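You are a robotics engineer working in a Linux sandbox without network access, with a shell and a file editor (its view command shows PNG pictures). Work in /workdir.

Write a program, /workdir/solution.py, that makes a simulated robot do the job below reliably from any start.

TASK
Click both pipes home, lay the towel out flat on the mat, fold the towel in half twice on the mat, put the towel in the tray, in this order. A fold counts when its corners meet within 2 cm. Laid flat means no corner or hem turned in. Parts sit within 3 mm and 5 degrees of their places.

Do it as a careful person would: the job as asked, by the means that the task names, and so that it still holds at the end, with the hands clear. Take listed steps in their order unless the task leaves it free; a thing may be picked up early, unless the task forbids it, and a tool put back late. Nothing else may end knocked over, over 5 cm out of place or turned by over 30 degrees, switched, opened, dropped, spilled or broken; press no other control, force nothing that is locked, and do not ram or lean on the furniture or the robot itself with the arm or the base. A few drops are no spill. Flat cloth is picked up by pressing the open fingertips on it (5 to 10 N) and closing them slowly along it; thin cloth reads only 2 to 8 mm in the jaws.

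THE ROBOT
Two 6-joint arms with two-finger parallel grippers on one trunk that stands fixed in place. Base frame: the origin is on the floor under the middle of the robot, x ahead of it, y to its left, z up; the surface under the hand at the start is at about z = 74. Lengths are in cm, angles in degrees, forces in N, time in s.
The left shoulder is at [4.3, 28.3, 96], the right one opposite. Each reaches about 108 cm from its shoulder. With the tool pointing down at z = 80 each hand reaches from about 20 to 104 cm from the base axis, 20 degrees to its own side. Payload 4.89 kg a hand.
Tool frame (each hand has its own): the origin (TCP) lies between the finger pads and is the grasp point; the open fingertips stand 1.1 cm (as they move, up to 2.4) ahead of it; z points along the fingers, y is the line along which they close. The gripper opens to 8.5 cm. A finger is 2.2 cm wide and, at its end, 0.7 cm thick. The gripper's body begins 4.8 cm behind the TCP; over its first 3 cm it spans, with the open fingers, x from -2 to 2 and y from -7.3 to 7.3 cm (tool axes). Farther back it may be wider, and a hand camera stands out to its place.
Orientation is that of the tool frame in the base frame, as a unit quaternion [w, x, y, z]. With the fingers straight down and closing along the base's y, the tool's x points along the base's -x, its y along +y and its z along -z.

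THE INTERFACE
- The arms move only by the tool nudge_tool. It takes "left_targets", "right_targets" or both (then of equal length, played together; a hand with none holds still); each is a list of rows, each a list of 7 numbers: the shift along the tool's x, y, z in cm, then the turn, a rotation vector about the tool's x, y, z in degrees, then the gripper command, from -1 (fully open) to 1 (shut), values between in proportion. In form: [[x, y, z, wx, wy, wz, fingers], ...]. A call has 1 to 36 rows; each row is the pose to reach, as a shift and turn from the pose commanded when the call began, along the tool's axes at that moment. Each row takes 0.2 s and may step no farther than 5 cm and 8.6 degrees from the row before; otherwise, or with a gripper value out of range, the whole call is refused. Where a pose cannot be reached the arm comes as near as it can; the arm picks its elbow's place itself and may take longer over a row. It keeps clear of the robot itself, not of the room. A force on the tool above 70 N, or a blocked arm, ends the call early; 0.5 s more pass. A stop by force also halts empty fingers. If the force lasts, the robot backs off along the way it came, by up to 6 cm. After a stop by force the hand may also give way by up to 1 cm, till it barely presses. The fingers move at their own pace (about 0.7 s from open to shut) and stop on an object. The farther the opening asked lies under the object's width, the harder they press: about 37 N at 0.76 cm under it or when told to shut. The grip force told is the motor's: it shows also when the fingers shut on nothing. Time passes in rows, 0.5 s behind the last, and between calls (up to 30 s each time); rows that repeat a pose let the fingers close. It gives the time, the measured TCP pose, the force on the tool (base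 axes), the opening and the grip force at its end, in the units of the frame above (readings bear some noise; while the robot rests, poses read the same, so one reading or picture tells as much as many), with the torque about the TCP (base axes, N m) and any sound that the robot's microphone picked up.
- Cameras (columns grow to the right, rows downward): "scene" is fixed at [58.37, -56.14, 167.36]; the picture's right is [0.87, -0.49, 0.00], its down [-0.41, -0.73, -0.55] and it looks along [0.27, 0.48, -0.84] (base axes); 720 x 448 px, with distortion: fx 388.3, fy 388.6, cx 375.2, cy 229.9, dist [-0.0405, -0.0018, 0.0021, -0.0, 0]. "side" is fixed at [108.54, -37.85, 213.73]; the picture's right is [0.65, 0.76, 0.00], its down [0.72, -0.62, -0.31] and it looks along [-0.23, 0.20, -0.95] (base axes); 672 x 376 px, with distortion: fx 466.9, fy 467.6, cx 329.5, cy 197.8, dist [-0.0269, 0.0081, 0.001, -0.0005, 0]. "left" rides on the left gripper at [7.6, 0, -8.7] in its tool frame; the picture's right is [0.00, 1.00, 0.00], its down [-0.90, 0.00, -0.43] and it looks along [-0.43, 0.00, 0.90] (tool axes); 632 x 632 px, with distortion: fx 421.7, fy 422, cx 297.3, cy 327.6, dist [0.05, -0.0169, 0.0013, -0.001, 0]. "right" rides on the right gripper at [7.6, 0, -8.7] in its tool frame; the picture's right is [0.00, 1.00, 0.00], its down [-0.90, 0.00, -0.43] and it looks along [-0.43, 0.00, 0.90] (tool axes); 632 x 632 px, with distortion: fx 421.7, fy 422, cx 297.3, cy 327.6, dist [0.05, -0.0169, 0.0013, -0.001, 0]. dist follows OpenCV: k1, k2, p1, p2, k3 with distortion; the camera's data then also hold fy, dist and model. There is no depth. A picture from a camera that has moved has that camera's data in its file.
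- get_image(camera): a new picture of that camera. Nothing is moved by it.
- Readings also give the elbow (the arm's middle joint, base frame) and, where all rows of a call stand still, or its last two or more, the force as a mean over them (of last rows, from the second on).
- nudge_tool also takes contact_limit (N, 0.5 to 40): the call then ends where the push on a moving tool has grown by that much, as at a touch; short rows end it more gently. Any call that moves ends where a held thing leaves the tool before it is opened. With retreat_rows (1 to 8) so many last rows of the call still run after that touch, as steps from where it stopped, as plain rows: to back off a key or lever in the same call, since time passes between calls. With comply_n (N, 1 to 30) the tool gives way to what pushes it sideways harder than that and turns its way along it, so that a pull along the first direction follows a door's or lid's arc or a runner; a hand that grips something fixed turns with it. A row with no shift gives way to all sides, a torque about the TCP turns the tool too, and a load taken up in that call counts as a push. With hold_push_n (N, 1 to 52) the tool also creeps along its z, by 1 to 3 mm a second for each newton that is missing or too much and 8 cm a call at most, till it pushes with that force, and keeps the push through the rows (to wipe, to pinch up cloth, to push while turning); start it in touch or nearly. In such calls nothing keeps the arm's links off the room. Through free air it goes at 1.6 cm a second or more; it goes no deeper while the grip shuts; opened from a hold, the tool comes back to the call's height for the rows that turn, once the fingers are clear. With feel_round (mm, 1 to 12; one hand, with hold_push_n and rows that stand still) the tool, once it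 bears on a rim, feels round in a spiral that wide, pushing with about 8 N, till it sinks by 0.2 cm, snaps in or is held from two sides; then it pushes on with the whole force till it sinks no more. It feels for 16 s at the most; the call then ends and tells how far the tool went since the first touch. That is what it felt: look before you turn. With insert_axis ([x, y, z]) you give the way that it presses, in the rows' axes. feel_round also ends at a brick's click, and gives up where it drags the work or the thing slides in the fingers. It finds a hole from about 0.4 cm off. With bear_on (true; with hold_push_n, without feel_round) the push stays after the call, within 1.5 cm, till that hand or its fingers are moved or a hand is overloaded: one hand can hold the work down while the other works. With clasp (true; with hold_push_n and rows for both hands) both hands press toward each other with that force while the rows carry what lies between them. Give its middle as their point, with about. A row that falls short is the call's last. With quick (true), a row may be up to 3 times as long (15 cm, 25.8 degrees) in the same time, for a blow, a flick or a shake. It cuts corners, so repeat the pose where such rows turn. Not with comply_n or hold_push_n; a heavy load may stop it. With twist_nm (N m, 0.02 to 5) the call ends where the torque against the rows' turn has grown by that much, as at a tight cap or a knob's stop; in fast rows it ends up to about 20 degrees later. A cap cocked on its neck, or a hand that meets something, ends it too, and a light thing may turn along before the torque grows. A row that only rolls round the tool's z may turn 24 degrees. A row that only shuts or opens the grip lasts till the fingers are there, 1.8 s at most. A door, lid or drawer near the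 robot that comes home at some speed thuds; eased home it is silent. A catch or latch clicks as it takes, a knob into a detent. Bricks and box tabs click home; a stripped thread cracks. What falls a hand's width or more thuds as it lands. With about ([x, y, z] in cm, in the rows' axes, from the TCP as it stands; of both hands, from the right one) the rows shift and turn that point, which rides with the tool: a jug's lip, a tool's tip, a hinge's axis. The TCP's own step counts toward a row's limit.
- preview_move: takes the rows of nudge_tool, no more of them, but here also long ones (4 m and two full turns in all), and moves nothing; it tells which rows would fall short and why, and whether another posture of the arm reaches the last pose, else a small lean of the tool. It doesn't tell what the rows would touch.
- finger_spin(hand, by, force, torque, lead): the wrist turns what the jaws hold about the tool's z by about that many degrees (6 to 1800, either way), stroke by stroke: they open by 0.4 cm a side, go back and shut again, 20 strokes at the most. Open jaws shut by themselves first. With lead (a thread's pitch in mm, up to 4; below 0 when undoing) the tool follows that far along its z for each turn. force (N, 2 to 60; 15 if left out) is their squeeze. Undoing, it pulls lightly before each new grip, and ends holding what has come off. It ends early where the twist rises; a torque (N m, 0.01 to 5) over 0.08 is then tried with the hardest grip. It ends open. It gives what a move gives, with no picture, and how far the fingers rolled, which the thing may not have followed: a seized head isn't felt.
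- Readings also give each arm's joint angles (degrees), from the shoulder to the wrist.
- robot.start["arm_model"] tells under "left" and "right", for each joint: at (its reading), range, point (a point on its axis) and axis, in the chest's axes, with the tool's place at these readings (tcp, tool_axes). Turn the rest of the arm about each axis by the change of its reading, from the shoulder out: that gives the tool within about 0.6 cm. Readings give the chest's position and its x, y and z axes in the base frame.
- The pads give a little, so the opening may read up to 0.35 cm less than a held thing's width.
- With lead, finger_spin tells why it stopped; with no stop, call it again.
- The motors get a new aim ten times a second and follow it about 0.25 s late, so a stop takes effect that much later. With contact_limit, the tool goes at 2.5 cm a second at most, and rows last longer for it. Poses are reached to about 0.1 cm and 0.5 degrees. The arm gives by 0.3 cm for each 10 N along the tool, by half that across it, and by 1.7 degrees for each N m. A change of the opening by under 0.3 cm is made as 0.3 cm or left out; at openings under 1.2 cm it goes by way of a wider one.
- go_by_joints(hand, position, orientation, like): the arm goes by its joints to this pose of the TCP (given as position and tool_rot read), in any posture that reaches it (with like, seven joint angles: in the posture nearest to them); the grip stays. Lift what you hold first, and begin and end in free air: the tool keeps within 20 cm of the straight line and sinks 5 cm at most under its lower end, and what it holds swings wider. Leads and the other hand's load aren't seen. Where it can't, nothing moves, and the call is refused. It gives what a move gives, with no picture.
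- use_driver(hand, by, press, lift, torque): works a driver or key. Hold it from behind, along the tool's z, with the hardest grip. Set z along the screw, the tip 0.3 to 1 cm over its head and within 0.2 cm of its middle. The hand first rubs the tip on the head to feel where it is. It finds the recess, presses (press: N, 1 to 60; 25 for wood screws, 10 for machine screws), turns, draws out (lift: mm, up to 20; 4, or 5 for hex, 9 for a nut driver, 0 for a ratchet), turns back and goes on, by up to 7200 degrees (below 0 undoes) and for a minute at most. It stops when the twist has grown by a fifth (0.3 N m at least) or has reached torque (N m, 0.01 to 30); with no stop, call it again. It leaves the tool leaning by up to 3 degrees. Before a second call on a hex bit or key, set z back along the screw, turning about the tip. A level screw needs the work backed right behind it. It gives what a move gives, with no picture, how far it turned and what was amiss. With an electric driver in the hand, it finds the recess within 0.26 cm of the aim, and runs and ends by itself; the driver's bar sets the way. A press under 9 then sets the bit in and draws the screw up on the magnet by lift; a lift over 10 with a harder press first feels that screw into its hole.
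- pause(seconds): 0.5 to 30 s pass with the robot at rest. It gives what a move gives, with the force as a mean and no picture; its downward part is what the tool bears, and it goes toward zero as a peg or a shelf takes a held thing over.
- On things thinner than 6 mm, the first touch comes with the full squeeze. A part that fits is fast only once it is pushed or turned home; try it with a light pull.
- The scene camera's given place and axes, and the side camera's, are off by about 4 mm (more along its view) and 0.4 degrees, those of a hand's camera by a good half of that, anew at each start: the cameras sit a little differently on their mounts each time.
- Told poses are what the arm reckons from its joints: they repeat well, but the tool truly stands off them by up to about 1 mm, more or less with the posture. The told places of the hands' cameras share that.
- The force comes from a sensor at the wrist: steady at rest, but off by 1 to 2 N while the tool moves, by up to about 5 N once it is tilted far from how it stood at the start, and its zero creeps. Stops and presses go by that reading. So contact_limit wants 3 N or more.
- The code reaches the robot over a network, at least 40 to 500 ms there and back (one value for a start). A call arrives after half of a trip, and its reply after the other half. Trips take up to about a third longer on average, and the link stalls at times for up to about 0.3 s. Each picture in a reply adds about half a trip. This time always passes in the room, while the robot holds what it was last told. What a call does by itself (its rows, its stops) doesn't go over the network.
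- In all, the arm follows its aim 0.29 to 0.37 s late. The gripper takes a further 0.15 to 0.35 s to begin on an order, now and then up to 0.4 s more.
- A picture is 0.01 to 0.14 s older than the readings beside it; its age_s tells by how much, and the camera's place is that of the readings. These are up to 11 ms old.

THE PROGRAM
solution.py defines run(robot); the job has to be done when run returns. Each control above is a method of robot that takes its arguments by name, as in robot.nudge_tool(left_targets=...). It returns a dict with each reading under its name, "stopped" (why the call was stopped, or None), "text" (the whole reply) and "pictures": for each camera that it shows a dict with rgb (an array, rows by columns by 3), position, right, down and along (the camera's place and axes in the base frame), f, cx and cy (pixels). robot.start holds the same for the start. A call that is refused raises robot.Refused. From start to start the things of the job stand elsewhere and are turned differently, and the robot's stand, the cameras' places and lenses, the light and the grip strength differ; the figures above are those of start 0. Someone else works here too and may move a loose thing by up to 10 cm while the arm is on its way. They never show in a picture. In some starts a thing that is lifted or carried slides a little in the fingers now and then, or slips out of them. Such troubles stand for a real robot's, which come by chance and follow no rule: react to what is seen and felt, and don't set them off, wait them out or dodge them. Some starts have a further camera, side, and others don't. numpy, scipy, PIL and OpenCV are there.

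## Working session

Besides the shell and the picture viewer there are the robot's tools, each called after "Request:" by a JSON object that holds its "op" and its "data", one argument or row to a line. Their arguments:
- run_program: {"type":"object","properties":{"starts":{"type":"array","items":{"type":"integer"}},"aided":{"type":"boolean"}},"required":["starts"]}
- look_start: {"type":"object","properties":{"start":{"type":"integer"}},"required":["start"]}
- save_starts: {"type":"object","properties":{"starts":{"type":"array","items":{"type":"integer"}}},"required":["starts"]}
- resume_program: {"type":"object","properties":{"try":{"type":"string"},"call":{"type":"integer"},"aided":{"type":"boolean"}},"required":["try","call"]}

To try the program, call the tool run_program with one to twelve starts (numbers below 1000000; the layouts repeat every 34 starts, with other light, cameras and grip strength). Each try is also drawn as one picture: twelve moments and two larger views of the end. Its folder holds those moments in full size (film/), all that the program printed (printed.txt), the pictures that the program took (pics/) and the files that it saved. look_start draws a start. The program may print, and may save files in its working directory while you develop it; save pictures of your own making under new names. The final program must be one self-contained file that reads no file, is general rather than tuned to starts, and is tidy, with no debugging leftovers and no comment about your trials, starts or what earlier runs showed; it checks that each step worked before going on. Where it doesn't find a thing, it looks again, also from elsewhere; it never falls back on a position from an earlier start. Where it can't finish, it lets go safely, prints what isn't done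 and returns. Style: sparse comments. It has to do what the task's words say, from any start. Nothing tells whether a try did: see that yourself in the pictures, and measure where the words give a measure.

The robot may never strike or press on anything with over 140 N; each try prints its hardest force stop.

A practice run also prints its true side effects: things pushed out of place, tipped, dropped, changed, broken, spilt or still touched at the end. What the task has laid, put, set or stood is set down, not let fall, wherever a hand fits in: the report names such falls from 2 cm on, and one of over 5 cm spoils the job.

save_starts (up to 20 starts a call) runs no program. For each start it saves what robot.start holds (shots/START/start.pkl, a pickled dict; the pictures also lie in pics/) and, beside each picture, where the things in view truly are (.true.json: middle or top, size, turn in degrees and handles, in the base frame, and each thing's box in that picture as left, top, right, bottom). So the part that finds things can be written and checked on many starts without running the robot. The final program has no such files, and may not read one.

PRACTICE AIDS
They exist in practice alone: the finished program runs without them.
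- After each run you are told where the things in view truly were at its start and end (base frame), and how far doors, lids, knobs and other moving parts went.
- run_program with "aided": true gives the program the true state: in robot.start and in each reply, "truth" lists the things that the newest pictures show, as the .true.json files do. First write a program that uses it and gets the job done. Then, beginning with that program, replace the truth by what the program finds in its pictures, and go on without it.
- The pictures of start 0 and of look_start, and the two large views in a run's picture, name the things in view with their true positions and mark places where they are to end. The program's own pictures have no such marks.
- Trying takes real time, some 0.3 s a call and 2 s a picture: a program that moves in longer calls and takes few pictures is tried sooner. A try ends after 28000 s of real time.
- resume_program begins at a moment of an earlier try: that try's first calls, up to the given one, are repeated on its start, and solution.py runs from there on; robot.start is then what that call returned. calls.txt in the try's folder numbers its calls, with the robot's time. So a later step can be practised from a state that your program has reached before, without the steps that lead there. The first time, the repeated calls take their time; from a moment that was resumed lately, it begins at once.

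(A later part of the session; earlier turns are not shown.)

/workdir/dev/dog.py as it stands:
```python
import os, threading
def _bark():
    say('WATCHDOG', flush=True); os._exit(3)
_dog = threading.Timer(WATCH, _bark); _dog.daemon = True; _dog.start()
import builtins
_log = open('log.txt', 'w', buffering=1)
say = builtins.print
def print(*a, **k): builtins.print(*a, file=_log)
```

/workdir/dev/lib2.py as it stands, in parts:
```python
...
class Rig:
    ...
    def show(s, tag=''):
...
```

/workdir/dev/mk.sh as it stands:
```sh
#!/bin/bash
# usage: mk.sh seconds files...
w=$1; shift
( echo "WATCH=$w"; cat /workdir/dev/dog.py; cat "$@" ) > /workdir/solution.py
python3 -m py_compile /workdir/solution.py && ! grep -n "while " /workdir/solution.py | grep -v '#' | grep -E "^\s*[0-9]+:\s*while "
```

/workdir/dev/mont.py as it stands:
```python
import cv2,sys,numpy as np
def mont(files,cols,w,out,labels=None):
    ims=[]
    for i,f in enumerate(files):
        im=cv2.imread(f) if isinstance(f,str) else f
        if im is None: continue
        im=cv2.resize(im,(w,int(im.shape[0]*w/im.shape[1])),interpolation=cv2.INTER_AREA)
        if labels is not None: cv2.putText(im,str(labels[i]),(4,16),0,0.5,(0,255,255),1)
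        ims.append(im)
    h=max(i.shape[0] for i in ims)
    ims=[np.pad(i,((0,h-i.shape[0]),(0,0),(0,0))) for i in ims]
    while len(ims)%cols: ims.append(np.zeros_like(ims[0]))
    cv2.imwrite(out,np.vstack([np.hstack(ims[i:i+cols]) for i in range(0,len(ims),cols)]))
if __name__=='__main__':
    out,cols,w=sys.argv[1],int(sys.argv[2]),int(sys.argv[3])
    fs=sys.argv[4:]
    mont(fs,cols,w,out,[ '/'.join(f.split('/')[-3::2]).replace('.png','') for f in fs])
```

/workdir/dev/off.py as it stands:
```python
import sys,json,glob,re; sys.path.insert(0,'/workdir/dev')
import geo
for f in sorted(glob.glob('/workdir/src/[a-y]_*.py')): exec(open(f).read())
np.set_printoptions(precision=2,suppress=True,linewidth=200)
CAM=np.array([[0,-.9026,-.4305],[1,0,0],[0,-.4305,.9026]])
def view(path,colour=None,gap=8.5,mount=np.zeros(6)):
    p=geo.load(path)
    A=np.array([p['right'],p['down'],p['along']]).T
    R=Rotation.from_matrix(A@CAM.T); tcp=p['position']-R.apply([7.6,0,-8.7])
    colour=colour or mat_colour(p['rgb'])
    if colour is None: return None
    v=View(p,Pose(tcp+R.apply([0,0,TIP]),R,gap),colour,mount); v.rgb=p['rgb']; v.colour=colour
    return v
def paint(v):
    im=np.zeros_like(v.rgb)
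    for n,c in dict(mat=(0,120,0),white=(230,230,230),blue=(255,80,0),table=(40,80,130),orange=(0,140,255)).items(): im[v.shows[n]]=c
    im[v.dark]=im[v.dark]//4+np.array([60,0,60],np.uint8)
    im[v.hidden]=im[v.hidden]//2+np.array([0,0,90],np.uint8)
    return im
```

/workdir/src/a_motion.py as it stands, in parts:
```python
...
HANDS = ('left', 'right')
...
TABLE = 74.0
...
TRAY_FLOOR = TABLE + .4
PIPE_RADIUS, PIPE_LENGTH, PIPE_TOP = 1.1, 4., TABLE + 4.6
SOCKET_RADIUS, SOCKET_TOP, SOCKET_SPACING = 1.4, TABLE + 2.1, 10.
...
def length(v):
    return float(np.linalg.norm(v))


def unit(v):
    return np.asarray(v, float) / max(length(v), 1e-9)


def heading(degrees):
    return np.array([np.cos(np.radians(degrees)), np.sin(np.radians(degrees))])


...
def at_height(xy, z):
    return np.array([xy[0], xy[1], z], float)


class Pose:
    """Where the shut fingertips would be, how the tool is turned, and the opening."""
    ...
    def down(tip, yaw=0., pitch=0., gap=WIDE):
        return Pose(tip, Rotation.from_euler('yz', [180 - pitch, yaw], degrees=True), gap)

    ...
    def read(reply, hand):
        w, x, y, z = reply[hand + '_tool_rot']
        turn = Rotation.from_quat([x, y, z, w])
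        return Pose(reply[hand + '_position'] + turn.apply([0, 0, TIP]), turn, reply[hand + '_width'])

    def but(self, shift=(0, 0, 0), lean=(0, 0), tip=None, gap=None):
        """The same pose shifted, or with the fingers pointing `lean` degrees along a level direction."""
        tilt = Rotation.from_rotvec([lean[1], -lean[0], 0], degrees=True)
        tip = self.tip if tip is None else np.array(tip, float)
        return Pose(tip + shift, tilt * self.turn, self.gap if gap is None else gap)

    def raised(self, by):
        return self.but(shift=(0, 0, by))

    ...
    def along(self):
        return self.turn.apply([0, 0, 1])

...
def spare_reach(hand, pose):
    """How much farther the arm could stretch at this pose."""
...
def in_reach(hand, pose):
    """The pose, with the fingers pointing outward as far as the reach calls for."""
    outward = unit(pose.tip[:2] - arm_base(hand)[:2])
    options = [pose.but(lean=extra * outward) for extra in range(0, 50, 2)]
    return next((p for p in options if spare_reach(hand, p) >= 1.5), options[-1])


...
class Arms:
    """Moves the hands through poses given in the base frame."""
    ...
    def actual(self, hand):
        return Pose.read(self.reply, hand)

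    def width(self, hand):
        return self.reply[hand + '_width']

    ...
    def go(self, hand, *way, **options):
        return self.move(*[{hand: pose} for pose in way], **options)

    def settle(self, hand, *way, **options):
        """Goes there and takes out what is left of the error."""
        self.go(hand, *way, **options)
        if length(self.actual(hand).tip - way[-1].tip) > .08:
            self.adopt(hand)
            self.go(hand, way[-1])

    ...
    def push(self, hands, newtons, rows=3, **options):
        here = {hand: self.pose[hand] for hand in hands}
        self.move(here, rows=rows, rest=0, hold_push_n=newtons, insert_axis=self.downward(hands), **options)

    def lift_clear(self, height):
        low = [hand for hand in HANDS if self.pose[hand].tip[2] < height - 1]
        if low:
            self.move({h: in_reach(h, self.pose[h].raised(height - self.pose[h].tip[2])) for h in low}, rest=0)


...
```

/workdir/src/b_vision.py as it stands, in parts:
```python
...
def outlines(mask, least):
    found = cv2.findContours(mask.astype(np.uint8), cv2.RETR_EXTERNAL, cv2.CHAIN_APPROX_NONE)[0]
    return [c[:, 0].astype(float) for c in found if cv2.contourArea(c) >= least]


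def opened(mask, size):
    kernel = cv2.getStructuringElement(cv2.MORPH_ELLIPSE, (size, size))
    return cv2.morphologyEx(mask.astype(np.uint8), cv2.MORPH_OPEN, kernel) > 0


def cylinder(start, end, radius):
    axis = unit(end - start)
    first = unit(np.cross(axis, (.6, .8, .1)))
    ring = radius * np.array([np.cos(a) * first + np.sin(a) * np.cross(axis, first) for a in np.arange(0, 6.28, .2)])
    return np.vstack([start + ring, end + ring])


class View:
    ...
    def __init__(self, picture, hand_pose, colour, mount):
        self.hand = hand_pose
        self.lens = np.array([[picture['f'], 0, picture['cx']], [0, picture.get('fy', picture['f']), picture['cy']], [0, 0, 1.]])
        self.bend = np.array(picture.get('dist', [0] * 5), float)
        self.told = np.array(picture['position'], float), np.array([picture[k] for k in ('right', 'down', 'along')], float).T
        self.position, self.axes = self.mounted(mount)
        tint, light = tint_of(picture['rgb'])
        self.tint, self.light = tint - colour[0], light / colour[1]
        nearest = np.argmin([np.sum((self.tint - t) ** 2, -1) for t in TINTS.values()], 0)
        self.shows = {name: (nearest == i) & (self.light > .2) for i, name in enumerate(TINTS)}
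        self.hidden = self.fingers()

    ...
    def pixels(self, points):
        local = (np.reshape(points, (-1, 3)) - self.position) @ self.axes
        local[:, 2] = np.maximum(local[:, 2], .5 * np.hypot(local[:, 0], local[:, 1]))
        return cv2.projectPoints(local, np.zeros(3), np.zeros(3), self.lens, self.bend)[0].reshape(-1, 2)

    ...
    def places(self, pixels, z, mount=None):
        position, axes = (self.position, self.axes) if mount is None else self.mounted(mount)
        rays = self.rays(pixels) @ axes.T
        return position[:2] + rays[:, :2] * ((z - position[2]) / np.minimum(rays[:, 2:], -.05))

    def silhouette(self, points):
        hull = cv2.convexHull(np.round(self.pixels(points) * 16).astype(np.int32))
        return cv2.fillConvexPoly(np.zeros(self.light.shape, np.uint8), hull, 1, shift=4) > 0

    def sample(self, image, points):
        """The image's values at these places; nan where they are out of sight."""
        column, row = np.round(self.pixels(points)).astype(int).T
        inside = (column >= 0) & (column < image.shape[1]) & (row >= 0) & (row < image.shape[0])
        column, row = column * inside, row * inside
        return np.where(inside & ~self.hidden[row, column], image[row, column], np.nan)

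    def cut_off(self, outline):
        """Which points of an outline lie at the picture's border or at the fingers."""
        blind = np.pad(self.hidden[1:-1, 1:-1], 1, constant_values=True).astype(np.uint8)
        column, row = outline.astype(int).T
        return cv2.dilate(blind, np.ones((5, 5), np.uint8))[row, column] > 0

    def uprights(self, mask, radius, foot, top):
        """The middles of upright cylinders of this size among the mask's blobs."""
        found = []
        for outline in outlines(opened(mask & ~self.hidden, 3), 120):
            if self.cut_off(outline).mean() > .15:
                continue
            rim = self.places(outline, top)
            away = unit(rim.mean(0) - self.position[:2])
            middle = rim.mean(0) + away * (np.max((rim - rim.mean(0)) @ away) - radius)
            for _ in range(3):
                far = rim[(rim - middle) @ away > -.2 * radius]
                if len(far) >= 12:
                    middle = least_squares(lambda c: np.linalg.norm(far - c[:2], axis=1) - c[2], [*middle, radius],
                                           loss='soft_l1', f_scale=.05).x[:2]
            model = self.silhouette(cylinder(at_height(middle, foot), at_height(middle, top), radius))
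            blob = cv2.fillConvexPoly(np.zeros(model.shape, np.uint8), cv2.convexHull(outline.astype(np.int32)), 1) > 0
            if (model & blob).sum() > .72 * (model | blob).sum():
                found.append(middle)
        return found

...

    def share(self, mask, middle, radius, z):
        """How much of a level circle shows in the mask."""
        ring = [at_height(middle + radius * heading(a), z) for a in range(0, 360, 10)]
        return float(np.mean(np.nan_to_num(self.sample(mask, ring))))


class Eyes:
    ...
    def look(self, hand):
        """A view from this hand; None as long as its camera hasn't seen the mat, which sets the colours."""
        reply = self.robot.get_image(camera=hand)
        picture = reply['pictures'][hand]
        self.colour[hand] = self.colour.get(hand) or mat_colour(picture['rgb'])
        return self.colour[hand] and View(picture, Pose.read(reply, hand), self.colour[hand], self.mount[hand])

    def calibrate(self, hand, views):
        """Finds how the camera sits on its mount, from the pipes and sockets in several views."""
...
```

View /workdir/dev/m.png

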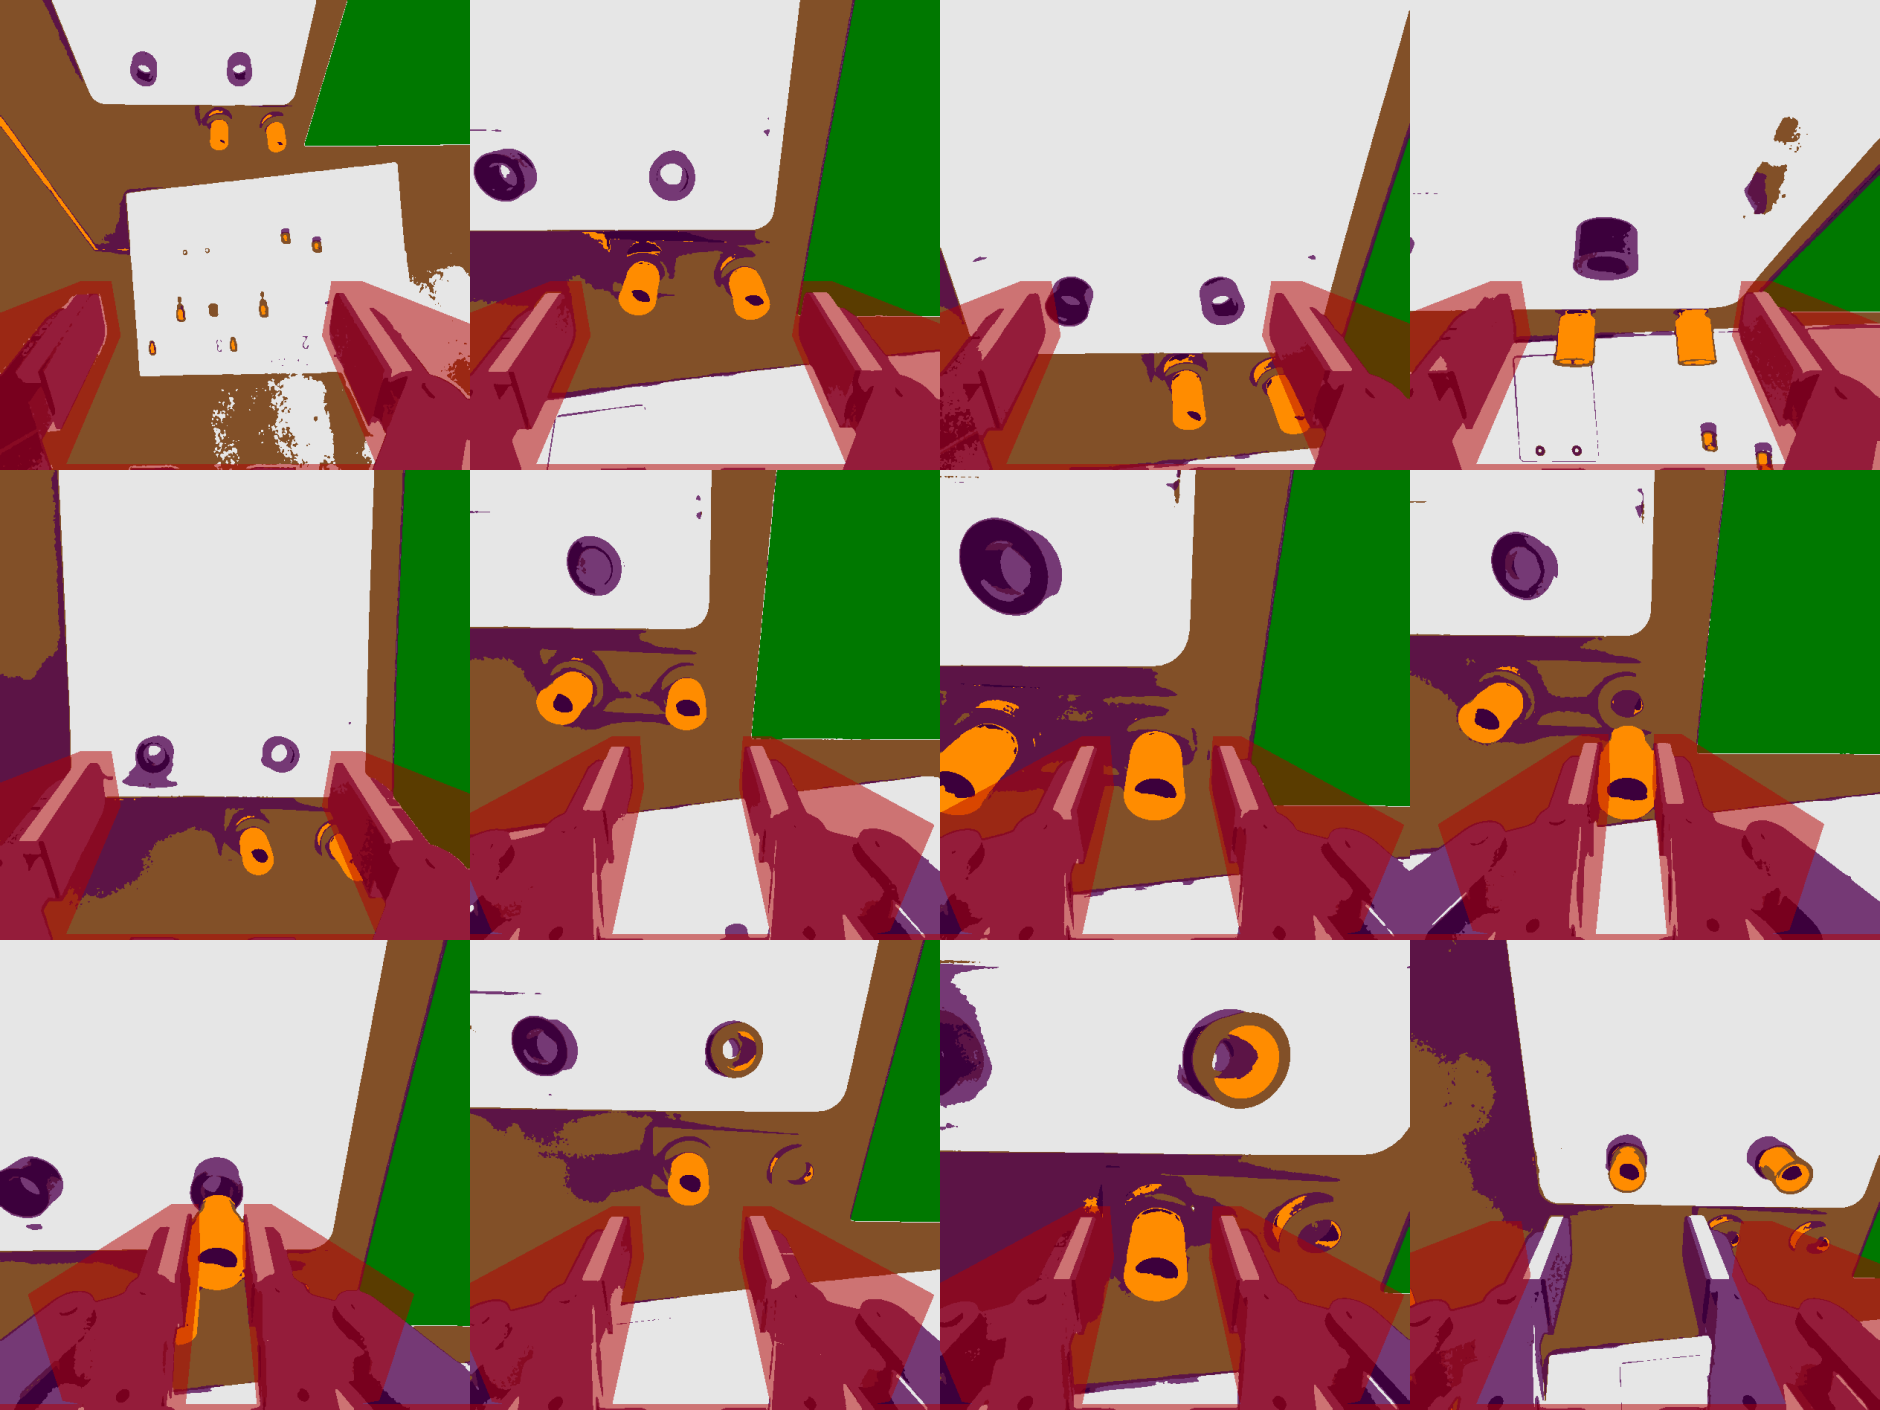

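```bash
cd /workdir && cat > /tmp/t.py <<'EOF'
exec(open('/workdir/dev/off.py').read())
from mont import mont
col=view('runs/003_start0/pics/000_right.png').colour
def stat(v,pts,tag):
    a=np.array([v.sample(im,pts) for im in (v.tint[...,0],v.tint[...,1],v.light)])
    print('  ',tag,np.nanpercentile(a,10,axis=1),np.nanpercentile(a,50,axis=1),np.nanpercentile(a,90,axis=1))
ring=lambda c,r,z:[at_height(np.array(c)+r*heading(a),z) for a in range(0,360,10)]
ims=[]
for f,g,P,S in [('003_start0/pics/005',8.5,[(94.38,-23.15),(93.96,-30.24)],[(87.03,-28.03)]),('004_start0/pics/025',4.5,[(93.97,-30.19),(87.05,-28.02)],[]),('004_start0/pics/023',4.5,[(87.05,-28.02)],[(87.03,-38.04)]),('004_start0/pics/040',4.5,[(87.05,-28.02),(87.05,-38.04)],[])]:
    v=view(f'runs/{f}_right.png',col,g); print(f)
    for p in P: stat(v,ring(p,.97,78.6),'rim'); stat(v,ring(p,2.6,74.6),'around')
    for p in S: stat(v,ring(p,1.15,76.1),'sock');stat(v,ring(p,2.2,74.6),'around')
    ims.append(v.rgb[...,::-1].copy())
    o=v.tint[...,0]-v.tint[...,1]
    ims.append(cv2.applyColorMap(np.clip((o-.5)*160,0,255).astype(np.uint8),cv2.COLORMAP_JET))
    ims.append(cv2.applyColorMap(np.clip((v.light*(np.exp(v.tint[...,0])-np.exp(v.tint[...,1])))*110,0,255).astype(np.uint8),cv2.COLORMAP_JET))
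mont(ims,6,316,'dev/m.png')
EOF
python3 /tmp/t.py
```

```text
003_start0/pics/005
   rim [ 0.87 -0.76  0.97] [ 0.88 -0.73  1.  ] [ 0.89 -0.68  1.02]
   around [ 0.62 -1.17  0.27] [ 0.63 -0.18  0.65] [ 1.01 -0.13  0.9 ]
   rim [ 0.93 -0.87  0.68] [ 0.94 -0.83  0.74] [ 0.95 -0.8   0.78]
   around [ 0.65 -1.44  0.07] [ 0.69 -0.34  0.37] [ 1.12 -0.21  0.7 ]
   sock [0.37 0.11 0.26] [0.38 0.14 0.28] [0.4  0.17 0.32]
   around [0.36 0.14 0.85] [0.37 0.16 1.16] [0.37 0.17 1.4 ]
004_start0/pics/025
   rim [ 0.95 -0.88  0.5 ] [ 0.95 -0.71  0.52] [ 0.97 -0.67  0.56]
   around [ 0.59 -1.24  0.18] [ 0.65 -0.26  0.43] [ 1.15 -0.07  0.64]
   rim [ 0.74 -0.34  0.68] [ 0.77 -0.23  1.05] [ 0.86 -0.17  1.1 ]
   around [0.36 0.01 0.89] [0.37 0.16 1.2 ] [0.57 0.17 1.41]
004_start0/pics/023
   rim [ 0.66 -0.24  1.26] [ 0.68 -0.22  1.31] [ 0.72 -0.17  1.35]
   around [0.36 0.15 1.06] [0.37 0.16 1.53] [0.38 0.17 1.8 ]
   sock [ 0.46 -0.28  0.14] [ 0.48 -0.2   0.15] [ 0.5  -0.14  0.16]
   around [0.39 0.02 0.61] [0.4  0.09 0.75] [0.43 0.11 1.05]
004_start0/pics/040
   rim [ 0.73 -0.7   0.89] [ 0.8  -0.48  1.12] [ 0.89 -0.28  1.24]
   around [ 0.35 -0.62  0.78] [0.36 0.17 1.49] [0.88 0.18 1.72]
   rim [ 0.92 -0.99  0.6 ] [ 0.95 -0.83  0.68] [ 0.98 -0.66  0.75]
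   around [ 0.37 -1.    0.59] [0.38 0.13 1.14] [0.99 0.16 1.48]
```

View /workdir/dev/m.png

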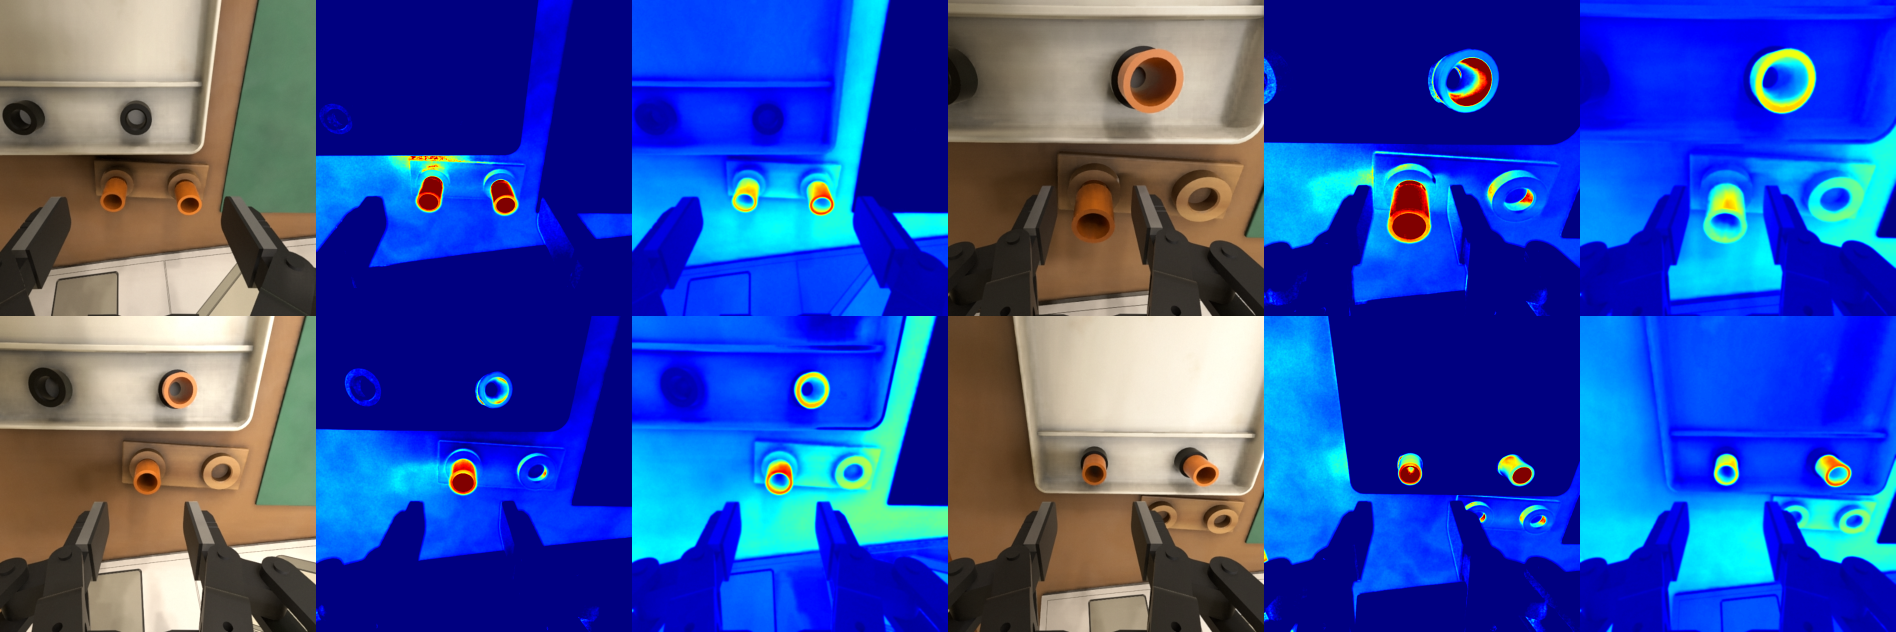

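```bash
cd /workdir && python3 - <<'EOF'
s=open('src/b_vision.py').read()
a=s.index("    def uprights(self"); b=s.index("    def share(self")
s=s[:a]+'''    def from_above(self, image, middle, half, z, cell):
        """The image as it lies on a level square; rows run along x and columns along y."""
        steps = np.arange(-half, half + cell / 2, cell)
        x, y = np.meshgrid(middle[0] + steps, middle[1] + steps, indexing='ij')
        where = self.pixels(np.stack([x, y, np.full_like(x, z)], -1)).reshape(*x.shape, 2).astype(np.float32)
        return cv2.remap(image.astype(np.float32), where, None, cv2.INTER_LINEAR)

    def black(self):
        small = cv2.resize(self.light, None, fx=.25, fy=.25, interpolation=cv2.INTER_AREA)
        ground = cv2.morphologyEx(small, cv2.MORPH_CLOSE, cv2.getStructuringElement(cv2.MORPH_ELLIPSE, (41, 41)))
        return (self.light < .4 * cv2.resize(ground, self.light.shape[::-1])) & ~self.shows['orange']

    def sockets(self):
        """The middles of the empty sockets: black upright rings on the white tray."""
        found = []
        for outline in outlines(opened(self.black() & ~self.hidden, 3), 120):
            if self.cut_off(outline).mean() > .1:
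                continue
            rim = self.places(outline, SOCKET_TOP)
            away = unit(rim.mean(0) - self.position[:2])
            middle = rim.mean(0) + away * (np.max((rim - rim.mean(0)) @ away) - SOCKET_RADIUS)
            for _ in range(3):
                far = rim[(rim - middle) @ away > -.2]
                if len(far) >= 12:
                    middle = least_squares(lambda c: np.linalg.norm(far - c[:2], axis=1) - c[2], [*middle, SOCKET_RADIUS],
                                           loss='soft_l1', f_scale=.05).x[:2]
            model = self.silhouette(cylinder(at_height(middle, TRAY_FLOOR), at_height(middle, SOCKET_TOP), SOCKET_RADIUS))
            blob = cv2.fillConvexPoly(np.zeros(model.shape, np.uint8), cv2.convexHull(outline.astype(np.int32)), 1) > 0
            if ((model & blob).sum() > .75 * (model | blob).sum() and self.shows['orange'][model].mean() < .05
                    and self.share(self.shows['white'], middle, 2.3, TRAY_FLOOR + .4) > .4):
                found.append(middle)
        return found

    def rim(self, near, z):
        """The best match near a place for a pipe's two concentric edges, and how much of them shows."""
        cell, half, search = .04, 3.2, 45
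        shades = np.dstack([np.log(self.light), self.tint])
        patch = cv2.GaussianBlur(self.from_above(shades, near, half, z, cell), (0, 0), 1.2)
        slope_x, slope_y = np.gradient(patch, axis=(0, 1))
        score, centre = 0, len(patch) // 2
        directions = [heading(a) for a in range(0, 360, 8)]
        for x, y in directions:
            edge = np.linalg.norm(slope_x * x + slope_y * y, axis=-1) - np.linalg.norm(slope_x * y - slope_y * x, axis=-1)
            edge = np.tanh(np.maximum(edge, 0) / .05)
            for radius in (PIPE_BORE, PIPE_RADIUS):
                i, j = centre + round(radius * x / cell), centre + round(radius * y / cell)
                score = score + edge[i - search:i + search + 1, j - search:j + search + 1]
        score = cv2.GaussianBlur(score, (0, 0), 1) / (2 * len(directions))
        best = np.array(np.unravel_index(score.argmax(), score.shape))
        return near + (best - search) * cell, float(score.max())

    def orange_blobs(self):
        return outlines(opened(self.shows['orange'] & ~self.hidden, 5), 80)

    def pipes(self):
        """The middles of the upright pipes."""
        found = []
        for outline in self.orange_blobs():
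            middle, match = self.rim(self.places(outline.mean(0), PIPE_TOP - .3)[0], PIPE_TOP)
            body = self.silhouette(cylinder(at_height(middle, PIPE_TOP - 2), at_height(middle, PIPE_TOP), PIPE_RADIUS))
            if (match > .4 and body.any() and self.shows['orange'][body].mean() > .15 and self.hidden[body].mean() < .2
                    and all(length(middle - other) > 1.5 for other in found)):
                found.append(middle)
        return found

    def in_socket(self, pipe):
        return self.share(self.shows['white'], pipe, 2.3, TRAY_FLOOR + .4) > .4

'''+s[b:]
s=s.replace("(self.light > .2)","(self.light > .12)")
open('src/b_vision.py','w').write(s)
s=open('src/a_motion.py').read()
s=s.replace("PIPE_RADIUS, PIPE_LENGTH, PIPE_TOP = 1.1, 4., TABLE + 4.6","PIPE_RADIUS, PIPE_BORE, PIPE_LENGTH, PIPE_TOP = 1.1, .83, 4., TABLE + 4.6")
open('src/a_motion.py','w').write(s)
s=open('dev/off.py').read()
s=s.replace("im[v.dark]=im[v.dark]//4","d=v.black(); im[d]=im[d]//4")
open('dev/off.py','w').write(s)
EOF
cat > /tmp/t.py <<'EOF'
exec(open('/workdir/dev/off.py').read())
import time
col=view('runs/003_start0/pics/000_right.png').colour; print(col)
ims=[];vs=[]
for f,g in [('003_start0/pics/002',8.5),('003_start0/pics/005',8.5),('003_start0/pics/009',8.5),('003_start0/pics/011',8.5),('003_start0/pics/013',8.5),('004_start0/pics/002',4.5),('004_start0/pics/004',4.5),('004_start0/pics/009',2.2),('004_start0/pics/011',2.2),('004_start0/pics/023',4.5),('004_start0/pics/025',4.5),('004_start0/pics/040',4.5)]:
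    t=time.time(); v=view(f'runs/{f}_right.png',col,g); vs.append(v)
    print(f,'S',np.array(v.sockets()).ravel(),'P',np.array(v.pipes()).ravel(),[v.in_socket(p) for p in v.pipes()],[round(v.rim(v.places(o.mean(0),78.3)[0],78.6)[1],2) for o in v.orange_blobs()],round(time.time()-t,2))
e=Eyes(None); e.calibrate('right',vs[:7]); print(e.mount)
for PIPE_BORE in (.75,.78,.81,.84,.87,.9): print(PIPE_BORE,[round(v.rim(np.array([94,-30.2]),78.6)[1],2) for v in vs[:2]+vs[9:11]])
EOF
python3 /tmp/t.py
```

```text
(array([-0.3 , -0.26], dtype=float32), 131.58697509765625)
003_start0/pics/002 S [ 87.02 -28.16  86.97 -38.13] P [ 94.25 -23.32  93.85 -30.32] [False, False] [0.83, 0.85, 0.23] 0.76
003_start0/pics/005 S [ 87.03 -28.03  87.   -38.07] P [ 94.37 -23.16  93.97 -30.26  92.35 -29.79] [False, False, False] [0.95, 0.92, 0.61, 0.38] 0.92
003_start0/pics/009 S [ 87.05 -28.02] P [ 94.06 -30.17  90.98 -30.44] [False, True] [0.79, 0.93, 0.44, 0.55] 0.88
003_start0/pics/011 S [ 86.71 -28.02] P [] [] [0.04, 0.07, 0.38, 0.33] 0.87
003_start0/pics/013 S [ 87.15 -38.03  87.06 -28.03] P [ 93.97 -30.16] [False] [0.49, 0.95] 0.46
004_start0/pics/002 S [ 87.01 -28.03] P [ 94.32 -23.22  93.94 -30.33] [False, False] [0.93, 0.93] 0.5
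004_start0/pics/004 S [ 86.97 -28.02] P [ 94.4  -23.2   93.98 -30.28  92.39 -28.7 ] [False, False, False] [0.91, 0.54, 0.53] 0.71
004_start0/pics/009 S [ 86.98 -28.03] P [ 98.02 -23.06  93.91 -30.31] [False, False] [0.67, 0.93] 0.57
004_start0/pics/011 S [] P [ 89.33 -27.99] [False] [0.4, 0.56] 0.52
004_start0/pics/023 S [ 87.03 -38.04] P [ 93.92 -30.21] [False] [0.56, 0.93, 0.95] 0.77
004_start0/pics/025 S [] P [ 94.   -30.2   92.14 -30.32  86.96 -27.92] [False, False, True] [0.53, 0.9, 0.53, 0.46, 0.55, 0.94] 1.34
004_start0/pics/040 S [] P [ 91.8  -25.61  87.16 -28.    87.14 -38.09] [False, True, True] [0.54, 0.54, 0.94, 0.94, 0.96] 1.09
{'left': array([0., 0., 0., 0., 0., 0.]), 'right': array([-0.  ,  0.3 ,  0.21,  0.12,  0.2 ,  0.16])}
0.75 [0.85, 0.86, 0.88, 0.75]
0.78 [0.85, 0.9, 0.91, 0.83]
0.81 [0.85, 0.92, 0.93, 0.88]
0.84 [0.84, 0.92, 0.93, 0.9]
0.87 [0.83, 0.92, 0.93, 0.9]
0.9 [0.82, 0.91, 0.92, 0.89]
```

```bash
cd /workdir && sed -i 's/match > .4 and body.any() and self.shows\[.orange.\]\[body\].mean() > .15/match > .72 and body.any() and self.shows['"'"'orange'"'"'][body].mean() > .15/' src/b_vision.py && sed -i 's/1.1, .83, 4./1.1, .85, 4./' src/a_motion.py && grep -n "match >" src/b_vision.py && cat > src/c_pipes.py <<'EOF'


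# ---------------------------------------------------------------- pipes

def nearest(places, to, within):
    best = min(places, key=lambda p: length(p - to), default=None)
    return best if best is not None and length(best - to) < within else None


class Worker:
    def __init__(self, arms, eyes):
        self.arms, self.eyes = arms, eyes

    def view_from(self, hand, pose):
        self.arms.go(hand, in_reach(hand, pose))
        return self.eyes.look(hand)


class PipeFitter(Worker):
    HAND = 'right'
    LOOKOUTS = [(74, -22, 104), (76, -42, 104), (76, 0, 106), (86, -30, 108), (64, -30, 106)]
    GRIP_HEIGHT = PIPE_TOP - 1.9
    GAP = 4.4

    def __init__(self, arms, eyes):
        super().__init__(arms, eyes)
        self.clicked = 0

    def survey(self):
        """Empty sockets, loose pipes and pipes that stand in a socket."""
        self.arms.lift_clear(86)
        sockets, loose, placed = [], [], []
        for place in self.LOOKOUTS:
            view = self.view_from(self.HAND, Pose.down(place))
            if not view:
                continue
            sockets += [s for s in view.sockets() if nearest(sockets, s, 3) is None]
            for pipe in view.pipes():
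                if nearest(loose + placed, pipe, 2) is None:
                    (placed if view.in_socket(pipe) else loose).append(pipe)
            if len(sockets) + len(placed) >= 2 and len(loose) + len(placed) >= 2:
                break
        print('survey', np.round(sockets, 2).tolist(), np.round(loose, 2).tolist(), np.round(placed, 2).tolist())
        return sockets, loose, placed

    def calibrate(self, middle):
        spots = [(-45, 10), (0, 15), (45, 10)]
        views = [self.view_from(self.HAND, Pose.down(at_height(middle, PIPE_TOP + rise), yaw)) for yaw, rise in spots]
        self.eyes.calibrate(self.HAND, views)
        print('mount', np.round(self.eyes.mount[self.HAND], 2))

    def grip_pose(self, pipe):
        options = [Pose.down(at_height(pipe, self.GRIP_HEIGHT), 0, pitch, self.GAP) for pitch in range(0, 36, 3)]
        pose = next((p for p in options if spare_reach(self.HAND, p.raised(6)) > 1.5), options[-1])
        return pose.but(shift=at_height(.9 * pose.along[:2], 1.1 * length(pose.along[:2])))

    def take(self, pipe):
        """Takes an upright pipe; gives the way from the fingertips to its top, or None."""
        arms, hand = self.arms, self.HAND
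        way = [self.grip_pose(pipe).raised(10)]
        for _ in range(4):
            arms.go(hand, *way, self.grip_pose(pipe).raised(5))
            seen = nearest(self.eyes.look(hand).pipes(), pipe, 3)
            print(' pipe', np.round(pipe, 2), None if seen is None else np.round(seen, 2))
            if seen is None:
                return None
            moved, pipe, way = length(seen - pipe), seen, []
            if moved < .8:
                break
        grip = self.grip_pose(pipe)
        arms.settle(hand, grip.raised(3), grip, step=1.5)
        offset = at_height(pipe, PIPE_TOP) - arms.actual(hand).tip
        arms.go(hand, grip.but(gap=0), rest=2)
        arms.show('gripped')
        arms.go(hand, grip.but(gap=0).raised(2), grip.but(gap=0).raised(5.5), step=1.2)
        arms.show('lifted')
        if abs(arms.width(hand) - 2 * PIPE_RADIUS) > .4:
            arms.go(hand, arms.pose[hand].but(gap=self.GAP), rest=2)
            return None
        return offset * (1, 0, 1)

    def insert(self, socket, offset):
        """Carries the held pipe to the socket and presses it home; tells whether it clicked."""
        arms, hand = self.arms, self.HAND
        held = arms.pose[hand]
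        over = lambda place, rise: held.but(tip=at_height(place, PIPE_TOP + rise) - offset)
        for _ in range(4):
            arms.go(hand, over(socket + (3, 0), 5.5), step=2.5)
            seen = nearest(self.eyes.look(hand).sockets(), socket, 4)
            print(' socket', np.round(socket, 2), None if seen is None else np.round(seen, 2))
            if seen is None:
                return False
            moved, socket = length(seen - socket), seen
            if moved < .8:
                break
        arms.settle(hand, over(socket, 5), over(socket, 2.1), step=2)
        self.eyes.look(hand)
        arms.show('over')
        clicks = arms.clicks
        arms.go(hand, over(socket, -.6), step=.4, rest=0, contact_limit=5)
        arms.show('touch')
        if arms.actual(hand).tip[2] > over(socket, .6).tip[2]:
            arms.push([hand], 10, feel_round=5)
            arms.show('felt')
        for newtons in (15, 25, 35):
            if arms.clicks > clicks:
                break
            arms.push([hand], newtons, rows=5)
            arms.show('pushed')
        arms.go(hand, arms.pose[hand].but(gap=self.GAP), rest=2)
        arms.go(hand, arms.pose[hand].raised(7), step=2)
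        return arms.clicks > clicks

    def run(self):
        sockets, loose, placed = self.survey()
        if sockets:
            self.calibrate(np.mean(sockets + loose, 0))
        for _ in range(4):
            if not (sockets and loose):
                break
            socket, pipe = max(sockets, key=lambda s: s[1]), max(loose, key=lambda p: p[1])
            offset = self.take(pipe)
            if offset is not None:
                self.clicked += self.insert(socket, offset)
            sockets, loose, placed = self.survey()
        return self.clicked
EOF
cat > dev/hook.py <<'EOF'

def _show(s, tag=''):
    l = s.reply
    print(tag, 't', l['clock'], *[f"| {h[0]} {np.round(s.actual(h).tip,2).tolist()} F{l[h+'_wrist_force']} w{l[h+'_width']}" for h in HANDS if s.pose[h].tip[2] < 97], l.get('heard') or '', l.get('stopped') or '')
Arms.show = _show
_look = Eyes.look
_seen = {}
def _spy(self, hand):
    get = self.robot.get_image
    class R:
        def get_image(_, **k):
            r = get(**k); self.last = r; return r
    real, self.robot = self.robot, R()
    try: v = _look(self, hand)
    finally: self.robot = real
    out = []; n = {}
    for t in self.last.get('truth', []):
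        n[t['name']] = n.get(t['name'], 0) + 1
        if t['name'] == 'towel':
            C = np.array(t['own_corners']); d = (t['own_corners'], 'top', t['top_z'], 'D', [round(length(C[i] - C[j]), 1) for i, j in ((0,1),(1,2),(2,3),(3,0),(0,2),(1,3))])
        else: d = (t.get('centre') or t.get('top'), t.get('tilt'), t.get('yaw'))
        key = (t['name'], str(d))
        if key not in _seen: out.append(f"{t['name']} {d}")
        _seen[key] = 1
    if out: print('      TRUTH', self.last['clock'], *out, sep=' ; ')
    return v
Eyes.look = _spy
_play = Arms.play
def _play2(self, rows, **o):
    ok = _play(self, rows, **o)
    if not ok and 'as much as was asked' not in str(self.reply['stopped']): print('   NOT ARRIVED', self.reply['clock'], self.reply['stopped'], {h: np.round(self.actual(h).tip - p[-1].tip, 1).tolist() for h, p in rows.items()})
    if self.reply.get('heard'): print('   HEARD', self.reply['clock'], self.reply['heard'])
    return ok
Arms.play = _play2
EOF
cat > dev/r_pipes.py <<'EOF'
def run(robot):
    arms, eyes = Arms(robot), Eyes(robot)
    arms.lift_clear(100)
    n = PipeFitter(arms, eyes).run()
    say('clicked', n)
EOF
dev/mk.sh 1200 src/a_motion.py src/b_vision.py src/c_pipes.py dev/hook.py dev/r_pipes.py
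```

```text
165:            if (match > .72 and body.any() and self.shows['orange'][body].mean() > .15 and self.hidden[body].mean() < .2
```

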